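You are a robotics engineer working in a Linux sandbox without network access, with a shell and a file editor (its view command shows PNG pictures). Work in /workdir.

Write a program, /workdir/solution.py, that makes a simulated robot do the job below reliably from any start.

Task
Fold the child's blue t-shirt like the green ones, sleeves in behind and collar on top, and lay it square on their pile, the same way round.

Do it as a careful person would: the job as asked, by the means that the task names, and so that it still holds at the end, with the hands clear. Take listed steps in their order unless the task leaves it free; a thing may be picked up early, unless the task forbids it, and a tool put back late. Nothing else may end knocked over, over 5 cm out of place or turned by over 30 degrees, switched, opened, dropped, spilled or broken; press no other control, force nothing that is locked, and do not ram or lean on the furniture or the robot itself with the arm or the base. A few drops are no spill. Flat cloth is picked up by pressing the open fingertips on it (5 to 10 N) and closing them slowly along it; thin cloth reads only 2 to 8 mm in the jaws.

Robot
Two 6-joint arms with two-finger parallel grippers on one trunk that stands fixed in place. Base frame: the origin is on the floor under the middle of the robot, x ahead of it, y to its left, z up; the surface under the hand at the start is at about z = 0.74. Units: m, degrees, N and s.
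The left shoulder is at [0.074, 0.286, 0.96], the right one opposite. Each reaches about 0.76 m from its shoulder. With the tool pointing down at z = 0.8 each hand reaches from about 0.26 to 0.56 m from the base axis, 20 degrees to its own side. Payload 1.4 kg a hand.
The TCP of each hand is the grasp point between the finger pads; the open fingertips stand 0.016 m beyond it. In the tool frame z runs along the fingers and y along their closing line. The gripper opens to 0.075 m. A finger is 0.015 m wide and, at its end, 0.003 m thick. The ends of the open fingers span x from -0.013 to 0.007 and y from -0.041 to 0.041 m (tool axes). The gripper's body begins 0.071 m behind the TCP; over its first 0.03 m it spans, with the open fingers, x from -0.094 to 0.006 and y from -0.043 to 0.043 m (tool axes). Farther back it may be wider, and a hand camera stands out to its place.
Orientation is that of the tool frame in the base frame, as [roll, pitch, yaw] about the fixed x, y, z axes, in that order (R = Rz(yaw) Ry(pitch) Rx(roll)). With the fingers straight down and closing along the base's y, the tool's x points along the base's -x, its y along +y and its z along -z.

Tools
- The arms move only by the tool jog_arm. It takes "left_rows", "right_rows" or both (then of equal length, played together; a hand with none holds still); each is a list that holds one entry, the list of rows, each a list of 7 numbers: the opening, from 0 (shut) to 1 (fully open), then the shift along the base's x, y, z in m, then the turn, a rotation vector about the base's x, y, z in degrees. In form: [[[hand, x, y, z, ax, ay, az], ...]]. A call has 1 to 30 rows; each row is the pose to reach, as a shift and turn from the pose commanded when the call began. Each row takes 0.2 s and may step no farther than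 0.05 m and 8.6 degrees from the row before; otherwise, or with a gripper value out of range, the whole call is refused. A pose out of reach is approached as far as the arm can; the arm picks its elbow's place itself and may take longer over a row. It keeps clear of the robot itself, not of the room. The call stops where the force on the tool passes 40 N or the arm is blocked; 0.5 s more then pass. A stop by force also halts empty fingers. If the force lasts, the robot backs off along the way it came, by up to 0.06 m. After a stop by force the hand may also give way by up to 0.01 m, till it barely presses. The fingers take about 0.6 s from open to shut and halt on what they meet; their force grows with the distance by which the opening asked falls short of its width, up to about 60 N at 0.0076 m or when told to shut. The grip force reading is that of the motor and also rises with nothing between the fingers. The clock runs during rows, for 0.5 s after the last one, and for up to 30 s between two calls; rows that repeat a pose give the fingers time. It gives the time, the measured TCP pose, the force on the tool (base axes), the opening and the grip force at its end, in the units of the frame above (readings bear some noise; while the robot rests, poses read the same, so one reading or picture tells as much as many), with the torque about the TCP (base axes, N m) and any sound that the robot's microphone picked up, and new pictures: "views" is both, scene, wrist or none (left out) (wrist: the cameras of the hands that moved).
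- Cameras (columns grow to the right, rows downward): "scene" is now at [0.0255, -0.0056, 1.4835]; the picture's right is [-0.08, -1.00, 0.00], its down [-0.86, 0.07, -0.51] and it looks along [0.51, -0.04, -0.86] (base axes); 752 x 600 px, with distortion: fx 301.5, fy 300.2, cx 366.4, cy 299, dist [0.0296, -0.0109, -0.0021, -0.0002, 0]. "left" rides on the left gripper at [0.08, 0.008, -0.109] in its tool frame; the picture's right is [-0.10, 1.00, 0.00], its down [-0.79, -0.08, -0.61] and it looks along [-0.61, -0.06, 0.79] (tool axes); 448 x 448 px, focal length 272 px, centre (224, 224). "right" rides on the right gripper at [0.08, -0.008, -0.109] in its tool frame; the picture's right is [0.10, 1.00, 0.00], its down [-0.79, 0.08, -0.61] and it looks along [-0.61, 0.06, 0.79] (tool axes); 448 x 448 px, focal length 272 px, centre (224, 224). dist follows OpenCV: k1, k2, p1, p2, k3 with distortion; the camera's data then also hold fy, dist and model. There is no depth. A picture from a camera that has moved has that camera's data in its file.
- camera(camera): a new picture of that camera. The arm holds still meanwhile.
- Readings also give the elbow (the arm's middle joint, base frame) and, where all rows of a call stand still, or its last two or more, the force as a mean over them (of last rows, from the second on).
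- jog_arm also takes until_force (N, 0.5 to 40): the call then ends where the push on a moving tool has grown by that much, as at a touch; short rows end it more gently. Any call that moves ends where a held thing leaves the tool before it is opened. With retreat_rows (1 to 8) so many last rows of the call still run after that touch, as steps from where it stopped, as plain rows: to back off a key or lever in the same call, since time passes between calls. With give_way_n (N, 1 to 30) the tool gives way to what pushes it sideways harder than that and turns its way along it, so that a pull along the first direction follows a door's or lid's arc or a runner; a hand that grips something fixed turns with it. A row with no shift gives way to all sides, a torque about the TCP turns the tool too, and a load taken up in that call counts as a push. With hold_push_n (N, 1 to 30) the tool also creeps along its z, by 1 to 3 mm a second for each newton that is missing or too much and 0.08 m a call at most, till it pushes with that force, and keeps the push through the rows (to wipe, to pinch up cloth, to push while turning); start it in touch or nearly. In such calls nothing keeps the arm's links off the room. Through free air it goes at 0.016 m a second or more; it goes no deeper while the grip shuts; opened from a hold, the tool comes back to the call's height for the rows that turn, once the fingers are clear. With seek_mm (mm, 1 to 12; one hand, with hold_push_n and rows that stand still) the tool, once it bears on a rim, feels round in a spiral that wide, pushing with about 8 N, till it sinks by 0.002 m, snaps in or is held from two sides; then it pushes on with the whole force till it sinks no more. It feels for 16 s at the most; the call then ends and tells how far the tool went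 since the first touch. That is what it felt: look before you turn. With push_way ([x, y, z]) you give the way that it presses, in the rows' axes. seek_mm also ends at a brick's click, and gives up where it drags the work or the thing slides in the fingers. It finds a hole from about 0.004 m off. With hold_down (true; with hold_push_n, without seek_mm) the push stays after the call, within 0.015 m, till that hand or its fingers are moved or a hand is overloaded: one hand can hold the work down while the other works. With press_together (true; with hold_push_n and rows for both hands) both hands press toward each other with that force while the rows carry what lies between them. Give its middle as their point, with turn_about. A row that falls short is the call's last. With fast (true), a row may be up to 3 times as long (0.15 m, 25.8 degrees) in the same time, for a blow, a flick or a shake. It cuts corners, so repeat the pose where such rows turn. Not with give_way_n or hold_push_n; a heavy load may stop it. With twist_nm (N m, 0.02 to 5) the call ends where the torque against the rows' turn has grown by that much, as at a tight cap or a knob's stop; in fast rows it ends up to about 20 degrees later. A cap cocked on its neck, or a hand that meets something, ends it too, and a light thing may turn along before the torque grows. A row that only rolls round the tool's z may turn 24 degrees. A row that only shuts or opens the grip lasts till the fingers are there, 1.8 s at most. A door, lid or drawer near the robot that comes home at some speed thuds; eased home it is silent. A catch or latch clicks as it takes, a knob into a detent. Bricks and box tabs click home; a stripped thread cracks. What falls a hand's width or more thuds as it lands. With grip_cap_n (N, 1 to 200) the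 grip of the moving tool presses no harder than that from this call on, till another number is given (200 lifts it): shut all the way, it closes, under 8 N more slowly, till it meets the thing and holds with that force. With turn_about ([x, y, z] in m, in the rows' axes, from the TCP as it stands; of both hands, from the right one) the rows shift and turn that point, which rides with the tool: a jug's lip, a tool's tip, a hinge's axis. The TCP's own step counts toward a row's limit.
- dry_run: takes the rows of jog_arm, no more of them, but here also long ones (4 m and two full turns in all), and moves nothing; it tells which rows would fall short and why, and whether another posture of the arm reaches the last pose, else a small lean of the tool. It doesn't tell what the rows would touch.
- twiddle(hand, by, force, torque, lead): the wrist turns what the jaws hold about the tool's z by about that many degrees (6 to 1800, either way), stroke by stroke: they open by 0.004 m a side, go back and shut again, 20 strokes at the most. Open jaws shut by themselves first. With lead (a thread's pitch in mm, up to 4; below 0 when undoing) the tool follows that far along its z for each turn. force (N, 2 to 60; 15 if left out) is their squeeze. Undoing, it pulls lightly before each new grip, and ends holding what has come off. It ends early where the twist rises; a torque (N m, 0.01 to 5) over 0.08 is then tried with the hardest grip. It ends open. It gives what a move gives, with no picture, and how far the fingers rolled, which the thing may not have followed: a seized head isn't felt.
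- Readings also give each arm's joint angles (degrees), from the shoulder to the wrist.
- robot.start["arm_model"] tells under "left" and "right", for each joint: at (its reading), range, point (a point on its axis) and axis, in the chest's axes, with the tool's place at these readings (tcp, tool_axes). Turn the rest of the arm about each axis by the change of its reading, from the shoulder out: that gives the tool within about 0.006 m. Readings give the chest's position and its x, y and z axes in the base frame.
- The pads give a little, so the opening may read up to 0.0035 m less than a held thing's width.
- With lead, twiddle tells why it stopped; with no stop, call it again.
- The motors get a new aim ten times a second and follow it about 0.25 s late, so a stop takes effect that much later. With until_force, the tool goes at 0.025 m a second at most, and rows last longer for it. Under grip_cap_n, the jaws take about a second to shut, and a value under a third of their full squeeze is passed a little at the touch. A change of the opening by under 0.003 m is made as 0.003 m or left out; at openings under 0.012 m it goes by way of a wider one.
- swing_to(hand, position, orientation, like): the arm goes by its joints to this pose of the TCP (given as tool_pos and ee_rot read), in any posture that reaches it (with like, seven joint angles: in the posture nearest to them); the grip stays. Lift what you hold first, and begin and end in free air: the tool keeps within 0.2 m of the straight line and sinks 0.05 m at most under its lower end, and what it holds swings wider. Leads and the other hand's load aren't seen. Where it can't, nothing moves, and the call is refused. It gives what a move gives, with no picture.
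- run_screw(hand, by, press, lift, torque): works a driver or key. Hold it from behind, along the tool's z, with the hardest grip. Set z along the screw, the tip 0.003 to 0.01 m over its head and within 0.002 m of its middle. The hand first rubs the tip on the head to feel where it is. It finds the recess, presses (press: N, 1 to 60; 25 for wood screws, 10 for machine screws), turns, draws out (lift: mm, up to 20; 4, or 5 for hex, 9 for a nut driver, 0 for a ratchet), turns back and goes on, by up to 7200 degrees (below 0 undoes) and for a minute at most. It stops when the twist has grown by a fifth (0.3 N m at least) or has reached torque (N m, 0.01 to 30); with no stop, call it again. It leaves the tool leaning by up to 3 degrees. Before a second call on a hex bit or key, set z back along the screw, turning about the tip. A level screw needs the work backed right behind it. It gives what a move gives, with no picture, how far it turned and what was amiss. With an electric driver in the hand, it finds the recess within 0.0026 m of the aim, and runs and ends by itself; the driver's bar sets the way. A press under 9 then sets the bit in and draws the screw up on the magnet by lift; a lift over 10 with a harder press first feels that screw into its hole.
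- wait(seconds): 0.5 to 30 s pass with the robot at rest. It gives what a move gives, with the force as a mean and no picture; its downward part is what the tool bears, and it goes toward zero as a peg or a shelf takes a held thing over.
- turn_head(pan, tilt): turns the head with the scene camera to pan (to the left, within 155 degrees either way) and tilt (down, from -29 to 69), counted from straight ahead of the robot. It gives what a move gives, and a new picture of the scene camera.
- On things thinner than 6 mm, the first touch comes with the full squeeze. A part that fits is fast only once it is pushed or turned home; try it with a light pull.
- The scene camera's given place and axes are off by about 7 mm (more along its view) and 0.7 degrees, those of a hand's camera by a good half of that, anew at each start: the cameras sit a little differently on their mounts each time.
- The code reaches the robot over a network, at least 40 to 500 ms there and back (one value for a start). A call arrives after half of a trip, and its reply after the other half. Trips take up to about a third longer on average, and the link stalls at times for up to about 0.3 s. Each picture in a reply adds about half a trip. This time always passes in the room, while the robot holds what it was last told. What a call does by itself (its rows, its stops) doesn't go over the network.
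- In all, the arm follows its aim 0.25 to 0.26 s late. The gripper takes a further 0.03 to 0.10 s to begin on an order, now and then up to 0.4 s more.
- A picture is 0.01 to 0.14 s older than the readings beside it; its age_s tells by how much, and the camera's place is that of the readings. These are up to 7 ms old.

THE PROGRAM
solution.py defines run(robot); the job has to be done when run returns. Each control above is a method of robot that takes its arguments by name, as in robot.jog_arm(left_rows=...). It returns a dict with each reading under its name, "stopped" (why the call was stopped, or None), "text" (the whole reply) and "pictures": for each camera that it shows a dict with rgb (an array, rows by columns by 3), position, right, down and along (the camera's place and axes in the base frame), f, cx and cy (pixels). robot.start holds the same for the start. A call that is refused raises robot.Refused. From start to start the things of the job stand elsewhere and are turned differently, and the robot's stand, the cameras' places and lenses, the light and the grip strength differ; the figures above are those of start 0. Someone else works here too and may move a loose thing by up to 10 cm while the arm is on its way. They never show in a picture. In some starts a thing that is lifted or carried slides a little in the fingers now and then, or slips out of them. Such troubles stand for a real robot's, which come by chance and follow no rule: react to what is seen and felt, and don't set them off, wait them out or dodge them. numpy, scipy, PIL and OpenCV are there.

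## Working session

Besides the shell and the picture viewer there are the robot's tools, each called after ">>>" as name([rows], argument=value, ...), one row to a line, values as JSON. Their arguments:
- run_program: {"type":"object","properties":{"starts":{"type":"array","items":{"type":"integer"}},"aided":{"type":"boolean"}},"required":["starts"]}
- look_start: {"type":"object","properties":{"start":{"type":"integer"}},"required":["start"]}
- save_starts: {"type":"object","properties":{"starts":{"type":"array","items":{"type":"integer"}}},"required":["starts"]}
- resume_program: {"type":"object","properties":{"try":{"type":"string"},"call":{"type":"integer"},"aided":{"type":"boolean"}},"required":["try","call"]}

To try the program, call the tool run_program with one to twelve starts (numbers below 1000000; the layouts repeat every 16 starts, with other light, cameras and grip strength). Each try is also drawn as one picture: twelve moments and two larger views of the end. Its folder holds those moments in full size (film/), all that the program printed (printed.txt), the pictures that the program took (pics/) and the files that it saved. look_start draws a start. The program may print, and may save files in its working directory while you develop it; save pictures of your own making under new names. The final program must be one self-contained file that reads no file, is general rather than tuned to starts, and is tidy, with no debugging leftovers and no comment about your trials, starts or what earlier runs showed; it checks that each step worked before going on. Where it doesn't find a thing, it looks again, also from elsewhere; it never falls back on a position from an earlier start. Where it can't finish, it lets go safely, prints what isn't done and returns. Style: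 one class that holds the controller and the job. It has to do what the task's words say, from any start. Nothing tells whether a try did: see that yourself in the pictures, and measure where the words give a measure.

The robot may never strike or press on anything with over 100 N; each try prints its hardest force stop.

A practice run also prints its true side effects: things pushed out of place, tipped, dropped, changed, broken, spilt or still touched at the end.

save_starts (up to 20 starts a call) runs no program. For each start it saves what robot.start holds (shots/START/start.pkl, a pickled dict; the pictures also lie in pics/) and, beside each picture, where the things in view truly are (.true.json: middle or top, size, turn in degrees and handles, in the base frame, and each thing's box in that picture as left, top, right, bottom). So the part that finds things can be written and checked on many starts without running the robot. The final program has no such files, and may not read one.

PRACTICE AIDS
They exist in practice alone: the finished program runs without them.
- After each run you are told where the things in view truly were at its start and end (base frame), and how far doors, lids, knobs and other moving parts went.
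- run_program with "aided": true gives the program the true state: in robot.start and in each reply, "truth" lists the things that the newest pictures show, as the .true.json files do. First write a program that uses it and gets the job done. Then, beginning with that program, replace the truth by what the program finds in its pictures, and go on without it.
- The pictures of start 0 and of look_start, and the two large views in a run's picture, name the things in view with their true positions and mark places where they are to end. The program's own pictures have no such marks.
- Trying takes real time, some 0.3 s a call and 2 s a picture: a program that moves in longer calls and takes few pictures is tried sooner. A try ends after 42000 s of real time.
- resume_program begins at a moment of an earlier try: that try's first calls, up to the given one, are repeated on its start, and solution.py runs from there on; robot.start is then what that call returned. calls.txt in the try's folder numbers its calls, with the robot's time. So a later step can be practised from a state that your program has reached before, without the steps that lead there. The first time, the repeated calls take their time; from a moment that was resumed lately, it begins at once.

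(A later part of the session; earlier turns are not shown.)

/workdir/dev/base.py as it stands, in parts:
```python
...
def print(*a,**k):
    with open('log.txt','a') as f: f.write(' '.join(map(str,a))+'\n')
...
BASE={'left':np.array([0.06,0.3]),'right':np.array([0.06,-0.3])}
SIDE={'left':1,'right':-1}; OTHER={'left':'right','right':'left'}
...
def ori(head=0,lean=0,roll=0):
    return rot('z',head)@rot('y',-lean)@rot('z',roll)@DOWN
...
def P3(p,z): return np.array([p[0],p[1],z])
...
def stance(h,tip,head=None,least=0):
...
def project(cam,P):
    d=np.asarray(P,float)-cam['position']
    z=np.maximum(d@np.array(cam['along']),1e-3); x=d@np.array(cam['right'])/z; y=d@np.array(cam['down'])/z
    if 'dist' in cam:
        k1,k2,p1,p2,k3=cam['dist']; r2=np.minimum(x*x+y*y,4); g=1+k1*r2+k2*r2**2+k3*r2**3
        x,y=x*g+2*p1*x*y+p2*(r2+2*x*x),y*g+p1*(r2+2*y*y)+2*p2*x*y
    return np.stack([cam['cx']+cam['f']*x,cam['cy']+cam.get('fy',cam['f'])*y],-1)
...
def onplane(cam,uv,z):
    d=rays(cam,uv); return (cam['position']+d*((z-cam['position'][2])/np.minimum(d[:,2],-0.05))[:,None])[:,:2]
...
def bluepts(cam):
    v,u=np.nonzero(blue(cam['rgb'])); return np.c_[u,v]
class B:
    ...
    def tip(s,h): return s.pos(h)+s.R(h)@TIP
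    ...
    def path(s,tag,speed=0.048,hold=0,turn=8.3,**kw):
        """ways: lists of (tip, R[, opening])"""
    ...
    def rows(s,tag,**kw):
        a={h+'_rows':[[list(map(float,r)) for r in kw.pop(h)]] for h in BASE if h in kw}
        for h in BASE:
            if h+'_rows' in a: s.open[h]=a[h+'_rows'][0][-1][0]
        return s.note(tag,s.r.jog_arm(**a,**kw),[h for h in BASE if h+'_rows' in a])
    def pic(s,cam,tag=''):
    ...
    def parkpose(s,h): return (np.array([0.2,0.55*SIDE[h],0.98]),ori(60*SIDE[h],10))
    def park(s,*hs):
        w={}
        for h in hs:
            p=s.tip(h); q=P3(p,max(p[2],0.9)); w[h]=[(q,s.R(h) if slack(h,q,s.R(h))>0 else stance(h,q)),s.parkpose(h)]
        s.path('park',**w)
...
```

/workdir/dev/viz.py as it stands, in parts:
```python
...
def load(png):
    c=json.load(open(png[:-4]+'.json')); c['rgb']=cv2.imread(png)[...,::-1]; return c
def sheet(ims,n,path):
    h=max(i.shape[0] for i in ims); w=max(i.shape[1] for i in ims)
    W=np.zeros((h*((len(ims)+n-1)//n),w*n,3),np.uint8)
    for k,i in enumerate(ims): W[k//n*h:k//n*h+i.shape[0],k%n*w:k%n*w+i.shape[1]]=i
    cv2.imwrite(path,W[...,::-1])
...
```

View /workdir/tmp/r.png

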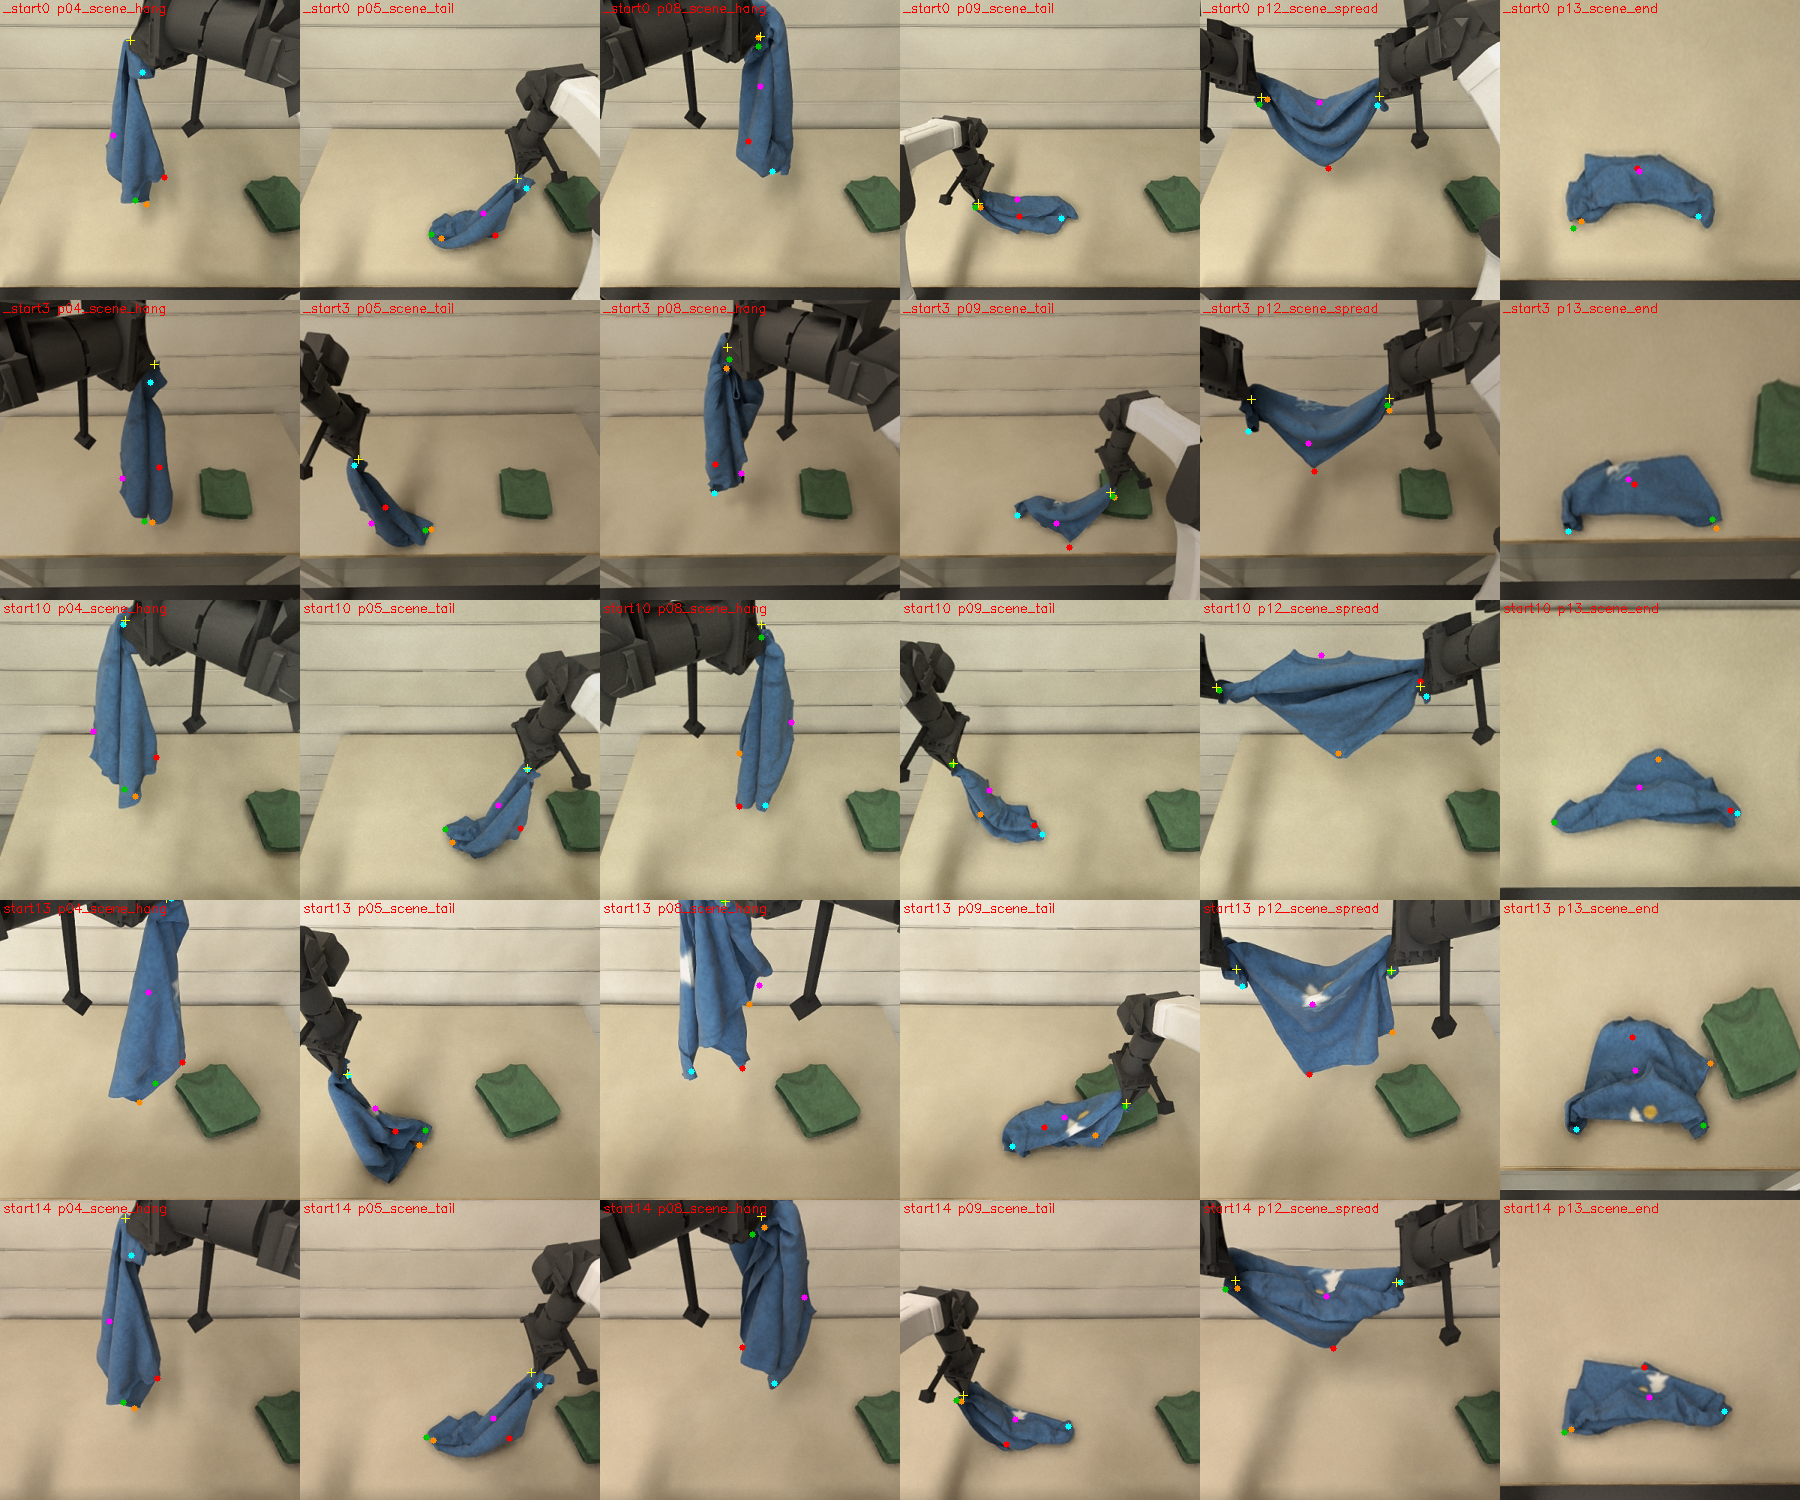

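```bash
cd /workdir; cat > dev/e4.py <<'E'
def run(robot):
    b=B(robot)
    b.path('park',**{h:[b.parkpose(h)] for h in BASE})
    robot.turn_head(pan=0,tilt=60)
    cam=b.pic('scene','heap'); P=onplane(cam,bluepts(cam),ZT+0.01); c=P.mean(0)
    for x,y,z,hd,ln in ((0.33,0.33,0.87,-70,25),(0.55,0.25,0.87,-70,35),(0.42,0.10,0.87,-80,25),(0.42,0.10,0.87,-30,0),(0.55,0.12,0.87,-20,30)):
        w={h:[(np.array([x,y*SIDE[h],z]),stance(h,np.array([x,y*SIDE[h],z]),hd*SIDE[h],ln),0)] for h in BASE}
        b.path('cal',**w,hold=1); b.pic('scene','cal')
    b.park('left','right')
    b.pic('left','shut');b.pic('right','shut')
    if abs(c[1])>0.12: return
    h='left'
    for p in (np.array([0.38,0.38]),np.array([0.64,0.36])):
        R=stance(h,P3(p,0.8))
        b.path('over',left=[(P3(p,0.85),R,0.5),(P3(p,0.77),R)])
        z=b.tip(h)[2]
        for k in range(7):
            b.rows('step',left=[[0.5,0,0,-0.01,0,0,0]]); z-=0.01; print('   cmd',z,b.last['left_ee_rot'],b.last['left_force'])
            if b.last['left_force'][2]>20: break
        b.rows('up',left=[[0.5,0,0,0.04,0,0,0],[0.5,0,0,0.06,0,0,0]])
        b.path('over',left=[(P3(p,0.77),R,0.5)])
        b.rows('touch',left=[[0.5,0,0,-0.01*k,0,0,0] for k in range(1,7)],until_force=6)
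        b.rows('shut',left=[[0.1*k,0,0,0,0,0,0] for k in (4,3,2,1,0,0)])
        b.rows('up',left=[[0.5,0,0,0.04,0,0,0],[0.5,0,0,0.08,0,0,0]])
    b.path('free',left=[(np.array([0.35,0.12,1.12]),ori(-20,45),0)],right=[(np.array([0.35,-0.12,1.12]),ori(20,45),0)])
    for f in (3,5):
        b.rows('apart',left=[[0,0,0.01*k,0,0,0,0] for k in range(1,16)],right=[[0,0,-0.01*k,0,0,0,0] for k in range(1,16)],until_force=f)
        b.path('free',left=[(np.array([0.35,0.10,1.12]),ori(-20,45),0),(np.array([0.35,0.12,1.12]),ori(-20,45),0)],right=[(np.array([0.35,-0.10,1.12]),ori(20,45),0),(np.array([0.35,-0.12,1.12]),ori(20,45),0)])
E
cat dev/base.py dev/e4.py > solution.py
```

```text
(no output)
```

>>> run_program(starts=[0,9,7,14,13,6], aided=true)

```text
start 0: the program ran to its end; ended at 55 s after 47 calls; force stops 0; side effects: none; picture: runs/006_start0/film.png
truly, at the start (base frame, m): blue t-shirt middle [0.461, -0.023, 0.766], its own corners (two of the hem, then the upper outer ends) [[0.478, -0.031, 0.741], [0.449, 0.029, 0.741], [0.431, 0.067, 0.745], [0.52, -0.102, 0.741]], the middle of its top edge [0.471, 0.092, 0.741], 24% lying open; folded green t-shirt middle [0.497, -0.509, 0.771], turned -76.0 degrees; folded green t-shirt middle [0.496, -0.5, 0.75], turned -78.0 degrees
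truly, at the end (base frame, m): blue t-shirt middle [0.461, -0.023, 0.766], its own corners (two of the hem, then the upper outer ends) [[0.478, -0.031, 0.741], [0.449, 0.029, 0.741], [0.431, 0.067, 0.745], [0.52, -0.102, 0.741]], the middle of its top edge [0.471, 0.092, 0.741], 24% lying open

start 9: the program ran to its end; ended at 63 s after 47 calls; force stops 0; side effects: none; picture: runs/006_start9/film.png
truly, at the start (base frame, m): blue t-shirt middle [0.454, -0.022, 0.766], its own corners (two of the hem, then the upper outer ends) [[0.472, -0.027, 0.741], [0.432, 0.027, 0.741], [0.407, 0.06, 0.745], [0.527, -0.089, 0.741]], the middle of its top edge [0.442, 0.092, 0.741], 24% lying open; folded green t-shirt middle [0.462, -0.37, 0.771], turned -86.0 degrees; folded green t-shirt middle [0.462, -0.365, 0.75], turned -89.0 degrees
truly, at the end (base frame, m): blue t-shirt middle [0.454, -0.022, 0.766], its own corners (two of the hem, then the upper outer ends) [[0.472, -0.027, 0.741], [0.432, 0.027, 0.741], [0.407, 0.06, 0.745], [0.527, -0.089, 0.741]], the middle of its top edge [0.442, 0.092, 0.741], 24% lying open; folded green t-shirt middle [0.462, -0.37, 0.771], turned -86.0 degrees; folded green t-shirt middle [0.462, -0.365, 0.75], turned -89.0 degrees

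start 7: the program ran to its end; ended at 60 s after 47 calls; force stops 0; side effects: none; picture: runs/006_start7/film.png
truly, at the start (base frame, m): blue t-shirt middle [0.445, -0.035, 0.766], its own corners (two of the hem, then the upper outer ends) [[0.462, -0.044, 0.741], [0.435, 0.018, 0.741], [0.417, 0.056, 0.745], [0.503, -0.116, 0.741]], the middle of its top edge [0.458, 0.079, 0.741], 24% lying open; folded green t-shirt middle [0.48, -0.357, 0.771], turned -86.0 degrees; folded green t-shirt middle [0.481, -0.352, 0.75], turned -89.0 degrees
truly, at the end (base frame, m): blue t-shirt middle [0.445, -0.035, 0.766], its own corners (two of the hem, then the upper outer ends) [[0.462, -0.044, 0.741], [0.435, 0.018, 0.741], [0.417, 0.056, 0.745], [0.503, -0.116, 0.741]], the middle of its top edge [0.458, 0.079, 0.741], 24% lying open

start 14: the program ran to its end; ended at 63 s after 47 calls; force stops 0; side effects: none; picture: runs/006_start14/film.png
truly, at the start (base frame, m): blue t-shirt middle [0.441, -0.004, 0.766], its own corners (two of the hem, then the upper outer ends) [[0.458, -0.014, 0.741], [0.434, 0.049, 0.741], [0.419, 0.088, 0.745], [0.494, -0.088, 0.741]], the middle of its top edge [0.461, 0.109, 0.741], 24% lying open; folded green t-shirt middle [0.424, -0.464, 0.771], turned -77.0 degrees; folded green t-shirt middle [0.423, -0.455, 0.75], turned -80.0 degrees
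truly, at the end (base frame, m): blue t-shirt middle [0.441, -0.004, 0.766], its own corners (two of the hem, then the upper outer ends) [[0.458, -0.014, 0.741], [0.434, 0.049, 0.741], [0.419, 0.088, 0.745], [0.494, -0.088, 0.741]], the middle of its top edge [0.461, 0.109, 0.741], 24% lying open

start 13: the program ran to its end; ended at 21 s after 16 calls; force stops 0; side effects: none; picture: runs/006_start13/film.png
truly, at the start (base frame, m): blue t-shirt middle [0.436, 0.221, 0.766], its own corners (two of the hem, then the upper outer ends) [[0.451, 0.21, 0.741], [0.434, 0.275, 0.741], [0.423, 0.316, 0.745], [0.478, 0.132, 0.741]], the middle of its top edge [0.468, 0.332, 0.741], 24% lying open; folded green t-shirt middle [0.538, -0.224, 0.771], turned -66.0 degrees; folded green t-shirt middle [0.535, -0.222, 0.75], turned -69.0 degrees
truly, at the end (base frame, m): blue t-shirt middle [0.436, 0.221, 0.766], its own corners (two of the hem, then the upper outer ends) [[0.451, 0.21, 0.741], [0.434, 0.275, 0.741], [0.423, 0.316, 0.745], [0.478, 0.132, 0.741]], the middle of its top edge [0.468, 0.332, 0.741], 24% lying open

start 6: the program ran to its end; ended at 57 s after 47 calls; force stops 0; side effects: none; picture: runs/006_start6/film.png
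truly, at the start (base frame, m): blue t-shirt middle [0.497, -0.086, 0.766], its own corners (two of the hem, then the upper outer ends) [[0.516, -0.085, 0.741], [0.461, -0.046, 0.741], [0.427, -0.022, 0.745], [0.588, -0.126, 0.741]], the middle of its top edge [0.45, 0.019, 0.741], 24% lying open; folded green t-shirt middle [0.505, -0.413, 0.771], turned -108.0 degrees; folded green t-shirt middle [0.503, -0.409, 0.75], turned -110.0 degrees
truly, at the end (base frame, m): blue t-shirt middle [0.497, -0.086, 0.766], its own corners (two of the hem, then the upper outer ends) [[0.516, -0.085, 0.741], [0.461, -0.046, 0.741], [0.427, -0.022, 0.745], [0.588, -0.126, 0.741]], the middle of its top edge [0.45, 0.019, 0.741], 24% lying open
```

```bash
cd /workdir; for s in 9 0; do grep -v truth runs/006_start$s/log.txt | tail -n +9 | cut -c1-170 | grep -v '^up' ; done;  python3 dev/viz.py 4 450 'runs/006_start9/p0[2-9]*.pkl' 
```

```text
step t=25.9 wall=29 | l [0.383 0.384 0.765] F[-4. -1.  2.] w38.0
   cmd 0.7671160246916746 [179.8, 0.2, -165.9] [-4.5, -0.8, 2.2]
step t=26.8 wall=30 | l [0.382 0.384 0.755] F[-5. -1.  2.] w38.0
   cmd 0.7571160246916746 [-179.9, -0.2, -166.2] [-4.6, -1.2, 2.5]
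step t=27.8 wall=31 | l [0.384 0.384 0.746] F[-2. -1.  1.] w38.0
   cmd 0.7471160246916746 [-180.0, -0.1, -166.2] [-1.5, -0.7, 1.4]
step t=28.7 wall=32 | l [0.384 0.385 0.739] F[-1. -1.  6.] w38.0
   cmd 0.7371160246916746 [180.0, 0.0, -166.2] [-0.8, -0.6, 5.5]
step t=29.7 wall=33 | l [0.384 0.385 0.739] F[-3. -1. 11.] w38.0
   cmd 0.7271160246916746 [180.0, 0.0, -166.1] [-3.0, -1.4, 10.7]
step t=30.9 wall=33 | l [0.384 0.385 0.738] F[-5. -2. 15.] w38.0
   cmd 0.7171160246916746 [180.0, 0.0, -166.1] [-5.0, -1.7, 15.4]
step t=31.8 wall=35 | l [0.384 0.385 0.738] F[-3. -3. 21.] w37.7
   cmd 0.7071160246916746 [179.9, -0.3, -166.1] [-2.7, -2.7, 20.7]
over t=33.9 wall=36 | l [0.381 0.381 0.77 ] F[ 3.  1. -2.] w38.0
touch t=36.4 wall=38 STOP=stopped in row 5 (left hand): the force on the tool changed by as much as was asked; the commanded pose now lies on the row's line, as far along
     > stopped in row 5 (left hand): the force on the tool changed by as much as was asked; the commanded pose now lies on the row's line, as far along as the tool got
shut t=38.5 wall=40 | l [0.382 0.38  0.74 ] F[ 0. -0. -0.] w0.0
over t=42.0 wall=43 | l [0.645 0.36  0.775] F[1. 1. 2.] w38.0
step t=43.0 wall=44 | l [0.645 0.359 0.768] F[ 1. -0.  1.] w38.0
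   cmd 0.7650059539652713 [-179.8, 27.1, -173.8] [1.1, -0.2, 1.4]
step t=44.0 wall=45 | l [0.645 0.359 0.76 ] F[-0.  0.  1.] w38.0
   cmd 0.7550059539652713 [-179.8, 27.1, -173.8] [-0.5, 0.5, 1.1]
step t=45.0 wall=46 | l [0.644 0.359 0.748] F[-6. -0.  2.] w38.0
   cmd 0.7450059539652713 [-179.8, 27.0, -173.8] [-5.5, -0.5, 1.5]
step t=45.9 wall=47 | l [0.645 0.359 0.741] F[-5.  1.  2.] w38.0
   cmd 0.7350059539652712 [-179.7, 27.0, -173.8] [-5.0, 0.8, 2.1]
step t=46.9 wall=48 | l [0.645 0.36  0.741] F[-2. -1.  5.] w38.0
   cmd 0.7250059539652712 [-179.8, 27.1, -173.8] [-1.6, -0.6, 5.3]
step t=47.8 wall=49 | l [0.645 0.36  0.74 ] F[-6. -0.  8.] w38.0
   cmd 0.7150059539652712 [-179.8, 27.0, -173.8] [-5.9, -0.3, 8.3]
step t=48.8 wall=50 | l [0.645 0.36  0.74 ] F[ 5.  0. 11.] w38.0
   cmd 0.7050059539652712 [-179.7, 27.5, -173.9] [4.8, 0.3, 10.6]
over t=50.9 wall=52 | l [0.645 0.359 0.774] F[ 0.  0. -1.] w38.0
touch t=52.1 wall=52 STOP=stopped in row 1 (left hand): the force on the tool changed by as much as was asked; the commanded pose now lies on the row's line, as far along
     > stopped in row 1 (left hand): the force on the tool changed by as much as was asked; the commanded pose now lies on the row's line, as far along as the tool got
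shut t=54.3 wall=54 | l [0.646 0.36  0.772] F[ 1.  1. -1.] w0.0
free t=58.4 wall=58 | l [0.353 0.118 1.121] F[-1.  3. -4.] w0.0 | r [ 0.347 -0.12   1.119] F[-2. -3. -7.] w0.0
apart t=59.6 wall=59 STOP=stopped in row 1 (left hand): the force on the tool changed by as much as was asked; the commanded pose now lies on the row's line, as far along
     > stopped in row 1 (left hand): the force on the tool changed by as much as was asked; the commanded pose now lies on the row's line, as far along as the tool got
free t=60.8 wall=60 | l [0.35  0.12  1.122] F[-1. -1. -2.] w0.0 | r [ 0.351 -0.121  1.121] F[2. 4. 4.] w0.0
apart t=61.9 wall=62 STOP=stopped in row 1 (left hand): the force on the tool changed by as much as was asked; the commanded pose now lies on the row's line, as far along
     > stopped in row 1 (left hand): the force on the tool changed by as much as was asked; the commanded pose now lies on the row's line, as far along as the tool got
free t=63.1 wall=63 | l [0.351 0.122 1.121] F[-1. -2.  1.] w0.0 | r [ 0.351 -0.119  1.124] F[0. 1. 1.] w0.0
step t=21.9 wall=25 | l [0.38  0.381 0.762] F[-1. -0.  2.] w38.0
   cmd 0.7635214311647074 [179.8, 0.2, -165.8] [-1.4, -0.5, 2.1]
step t=22.6 wall=26 | l [0.381 0.382 0.753] F[-2. -1.  2.] w38.0
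   cmd 0.7535214311647074 [179.8, 0.3, -165.7] [-1.8, -0.6, 2.2]
step t=23.4 wall=26 | l [0.381 0.381 0.742] F[-2. -0.  2.] w38.0
   cmd 0.7435214311647074 [179.8, 0.2, -165.8] [-2.5, -0.5, 1.6]
step t=24.1 wall=27 | l [0.381 0.382 0.74 ] F[ 0. -1.  6.] w38.0
   cmd 0.7335214311647074 [179.8, 0.4, -165.8] [0.1, -0.7, 6.0]
step t=24.9 wall=28 | l [0.381 0.381 0.739] F[-3. -1. 12.] w38.0
   cmd 0.7235214311647074 [179.8, 0.3, -165.8] [-2.6, -0.6, 11.8]
step t=25.6 wall=28 | l [0.381 0.382 0.739] F[-4. -2. 18.] w38.0
   cmd 0.7135214311647073 [179.7, 0.2, -165.8] [-3.6, -2.2, 17.5]
step t=26.4 wall=29 | l [0.381 0.382 0.738] F[-4. -1. 24.] w38.0
   cmd 0.7035214311647073 [179.7, -0.3, -165.7] [-3.6, -1.2, 24.5]
over t=28.1 wall=31 | l [0.38  0.379 0.768] F[ 3.  1. -3.] w38.0
touch t=30.3 wall=33 STOP=stopped in row 4 (left hand): the force on the tool changed by as much as was asked; the commanded pose now lies on the row's line, as far along
     > stopped in row 4 (left hand): the force on the tool changed by as much as was asked; the commanded pose now lies on the row's line, as far along as the tool got
shut t=33.0 wall=35 | l [0.382 0.38  0.74 ] F[1. 1. 0.] w0.0
over t=36.1 wall=38 | l [0.642 0.36  0.775] F[-9. -0.  0.] w38.0
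step t=37.0 wall=39 | l [0.642 0.36  0.766] F[-9. -1.  0.] w38.0
   cmd 0.764823576949652 [-179.6, 27.2, -173.9] [-9.3, -1.1, 0.4]
step t=37.8 wall=39 | l [0.642 0.36  0.757] F[-1. -0.  1.] w38.0
   cmd 0.754823576949652 [-179.6, 27.3, -173.9] [-0.9, -0.4, 0.7]
step t=38.5 wall=40 | l [0.642 0.359 0.747] F[-0.  1.  1.] w38.0
   cmd 0.744823576949652 [-179.7, 27.2, -173.9] [-0.4, 0.6, 1.0]
step t=39.4 wall=41 | l [0.643 0.359 0.743] F[-7. -0.  5.] w38.0
   cmd 0.734823576949652 [-179.7, 27.4, -173.9] [-6.7, -0.5, 5.0]
step t=40.1 wall=42 | l [0.643 0.359 0.743] F[-10.  -1.   8.] w38.0
   cmd 0.7248235769496519 [-179.7, 27.4, -173.9] [-10.2, -0.6, 8.2]
step t=40.9 wall=42 | l [0.643 0.36  0.742] F[-10.  -1.  10.] w38.0
   cmd 0.7148235769496519 [-179.7, 27.4, -173.9] [-9.9, -1.3, 10.3]
step t=41.6 wall=43 | l [0.643 0.36  0.742] F[-10.  -1.  13.] w38.0
   cmd 0.7048235769496519 [-179.8, 27.4, -173.9] [-9.5, -1.0, 13.2]
over t=43.3 wall=45 | l [0.646 0.362 0.779] F[-9. -2. -0.] w38.0
touch t=44.9 wall=46 STOP=stopped in row 3 (left hand): the force on the tool changed by as much as was asked; the commanded pose now lies on the row's line, as far along
     > stopped in row 3 (left hand): the force on the tool changed by as much as was asked; the commanded pose now lies on the row's line, as far along as the tool got
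shut t=46.9 wall=48 | l [0.647 0.361 0.771] F[ 1.  1. -0.] w0.0
free t=51.1 wall=51 | l [0.352 0.12  1.122] F[-1.  2. -5.] w0.0 | r [ 0.349 -0.121  1.12 ] F[-2. -4. -6.] w0.0
apart t=52.1 wall=52 STOP=stopped in row 1 (left hand): the force on the tool changed by as much as was asked; the commanded pose now lies on the row's line, as far along
     > stopped in row 1 (left hand): the force on the tool changed by as much as was asked; the commanded pose now lies on the row's line, as far along as the tool got
free t=53.0 wall=53 | l [0.349 0.119 1.122] F[ 2. -3.  3.] w0.0 | r [ 0.351 -0.119  1.12 ] F[2. 4. 5.] w0.0
apart t=54.0 wall=54 STOP=stopped in row 1 (left hand): the force on the tool changed by as much as was asked; the commanded pose now lies on the row's line, as far along
     > stopped in row 1 (left hand): the force on the tool changed by as much as was asked; the commanded pose now lies on the row's line, as far along as the tool got
free t=55.0 wall=55 | l [0.35  0.119 1.121] F[ 1. -3.  3.] w0.0 | r [ 0.35  -0.119  1.122] F[1. 1. 2.] w0.0
```

View /workdir/tmp/r.png

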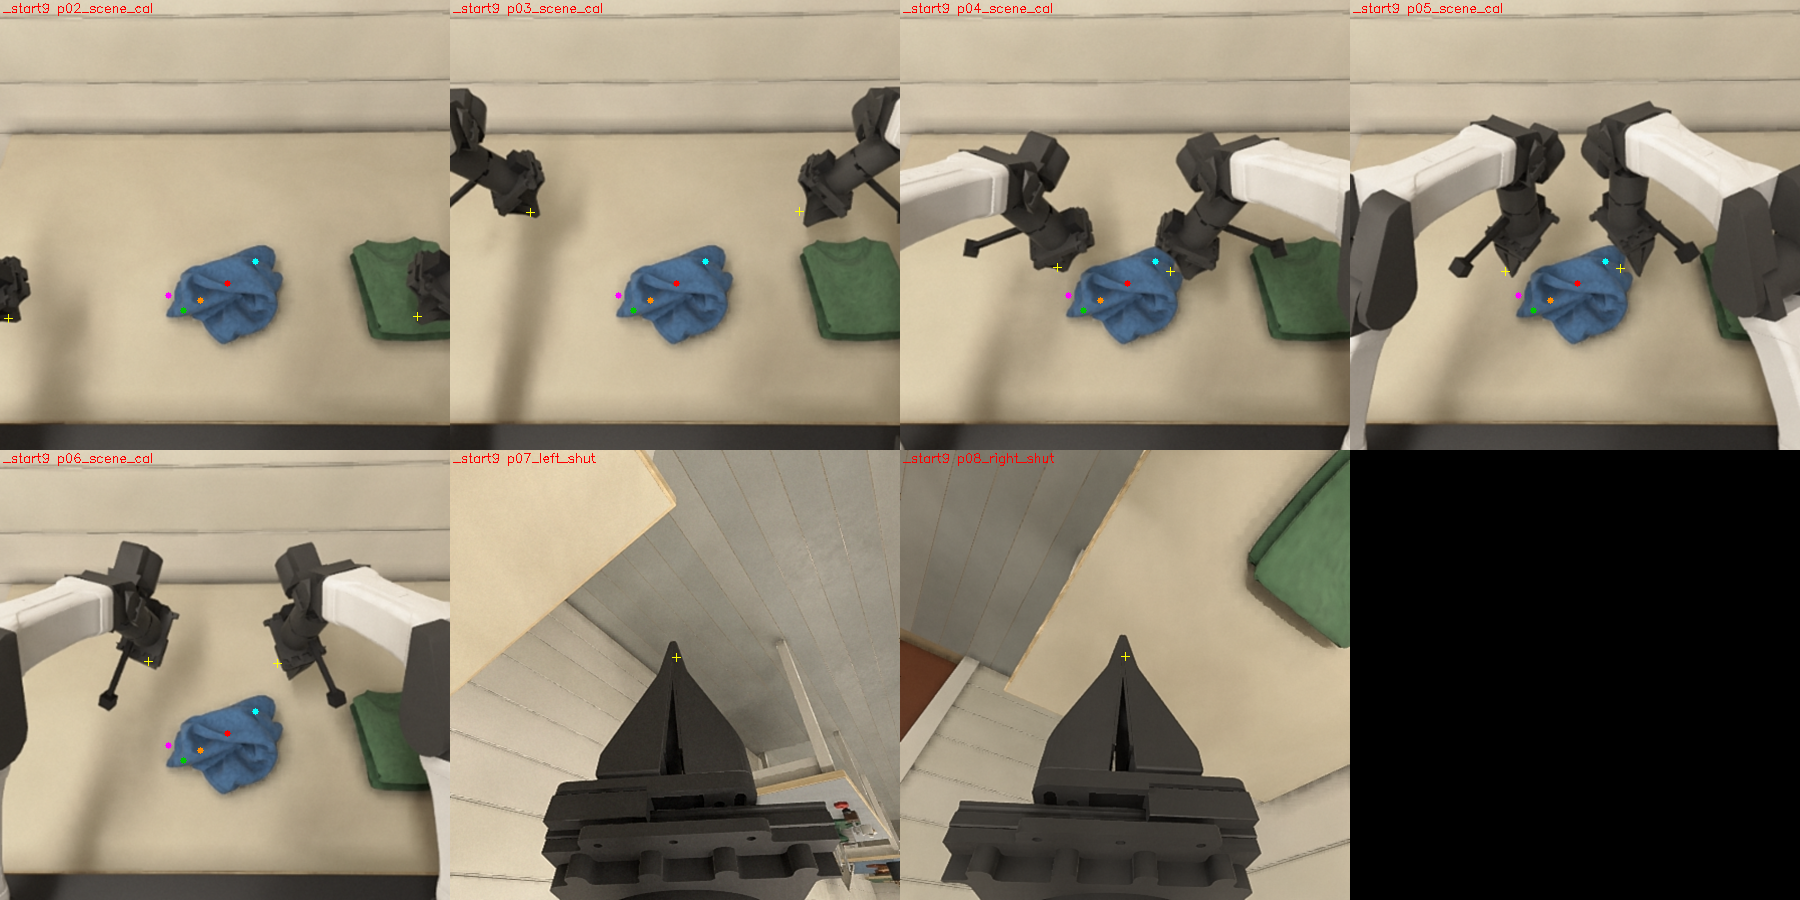

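```bash
cd /workdir; cat >> dev/base.py <<'E'
def green(rgb):
    f=cv2.GaussianBlur(rgb.astype(np.float32),(0,0),0.7); r,g,b=f[...,0],f[...,1],f[...,2]
    m=((g-r)>0.07*(g+r)+2)&((g-b)>0.07*(g+b)+2)
    m=cv2.morphologyEx(m.astype(np.uint8),cv2.MORPH_OPEN,np.ones((3,3),np.uint8))
    n,lab,st,_=cv2.connectedComponentsWithStats(m)
    return lab==1+np.argmax(st[1:,4]) if n>1 else m>0
def find_tip(cam,bg,tip,R):
    """pixel of the shut fingertips, from the picture and one without the hand"""
    uv=project(cam,tip); e=uv-project(cam,tip-R[:,2]*0.04); e/=np.linalg.norm(e)
    a=cam['rgb'].astype(np.float32).max(2); b=bg['rgb'].astype(np.float32).max(2)
    S=4; g=np.arange(-22*S,22*S+1)/S; U,V=np.meshgrid(uv[0]+g,uv[1]+g); U=U.astype(np.float32); V=V.astype(np.float32)
    q=cv2.remap(a/np.maximum(b,1),U,V,cv2.INTER_LINEAR)
    lo,hi=np.percentile(q,2),np.percentile(q,70)
    n,lab,st,_=cv2.connectedComponentsWithStats((q<(lo+hi)/2).astype(np.uint8))
    if n<2 or lo>0.6*hi: return None
    k=max(range(1,n),key=lambda i:((lab==i)&(np.hypot(U-uv[0]+12*e[0],V-uv[1]+12*e[1])<12)).sum())
    P=np.c_[U[lab==k],V[lab==k]]; s=P@e
    return P[s>s.max()-1.5].mean(0)
E
cat > tmp/a.py <<'E'
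import sys; sys.path.insert(0,'dev')
from base import *
import builtins, viz
ims=[]
for s in [0,9,7,14,13,6]:
    bg=pickle.load(open(f'runs/006_start{s}/p01_scene_heap.pkl','rb')); c=pickle.load(open(f'runs/006_start{s}/p05_scene_cal.pkl','rb'))
    o=[]
    for h in BASE:
        t=c['tips'][h]; uv=find_tip(c,bg,t,c['Rs'][h]); o.append((t[:2]-onplane(c,uv,t[2])[0])*1000)
        u0=project(c,t).astype(int); im=cv2.resize(c['rgb'][u0[1]-25:u0[1]+25,u0[0]-25:u0[0]+25],None,fx=5,fy=5,interpolation=cv2.INTER_CUBIC)
        cv2.circle(im,tuple(((uv-u0+25.5)*5).astype(int).tolist()),3,(255,0,0),-1); ims.append(im)
    v,u=np.nonzero(green(bg['rgb'])); P=onplane(bg,np.c_[u,v],0.775); r=cv2.minAreaRect(P.astype(np.float32))
    tr=[t for t in bg['truth'] if 'green' in t['name']]
    builtins.print(s,o,'pile',(np.array(tr[0]['centre'][:2])-r[0])*1000 if tr else None,np.array(r[1]))
viz.sheet(ims,6,'tmp/r.png')
E
python3 tmp/a.py
```

```text
0 [array([-10.575,  -6.597]), array([-6.227,  8.326])] pile [-0.746 -2.272] [0.225 0.194]
9 [array([ 8.875, 12.062]), array([15.077, 29.068])] pile [18.193  4.855] [0.223 0.184]
7 [array([15.905, -0.478]), array([10.013,  1.36 ])] pile [ 23.738 -19.326] [0.221 0.181]
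14 [array([-0.8  ,  3.923]), array([-3.936, 17.35 ])] pile [3.55  8.053] [0.226 0.192]
13 [array([  1.266, -18.167]), array([ 7.398, -5.144])] pile None [0.233 0.191]
6 [array([ 13.365, -14.218]), array([ 4.065, -6.405])] pile [ 32.037 -12.122] [0.183 0.232]
```

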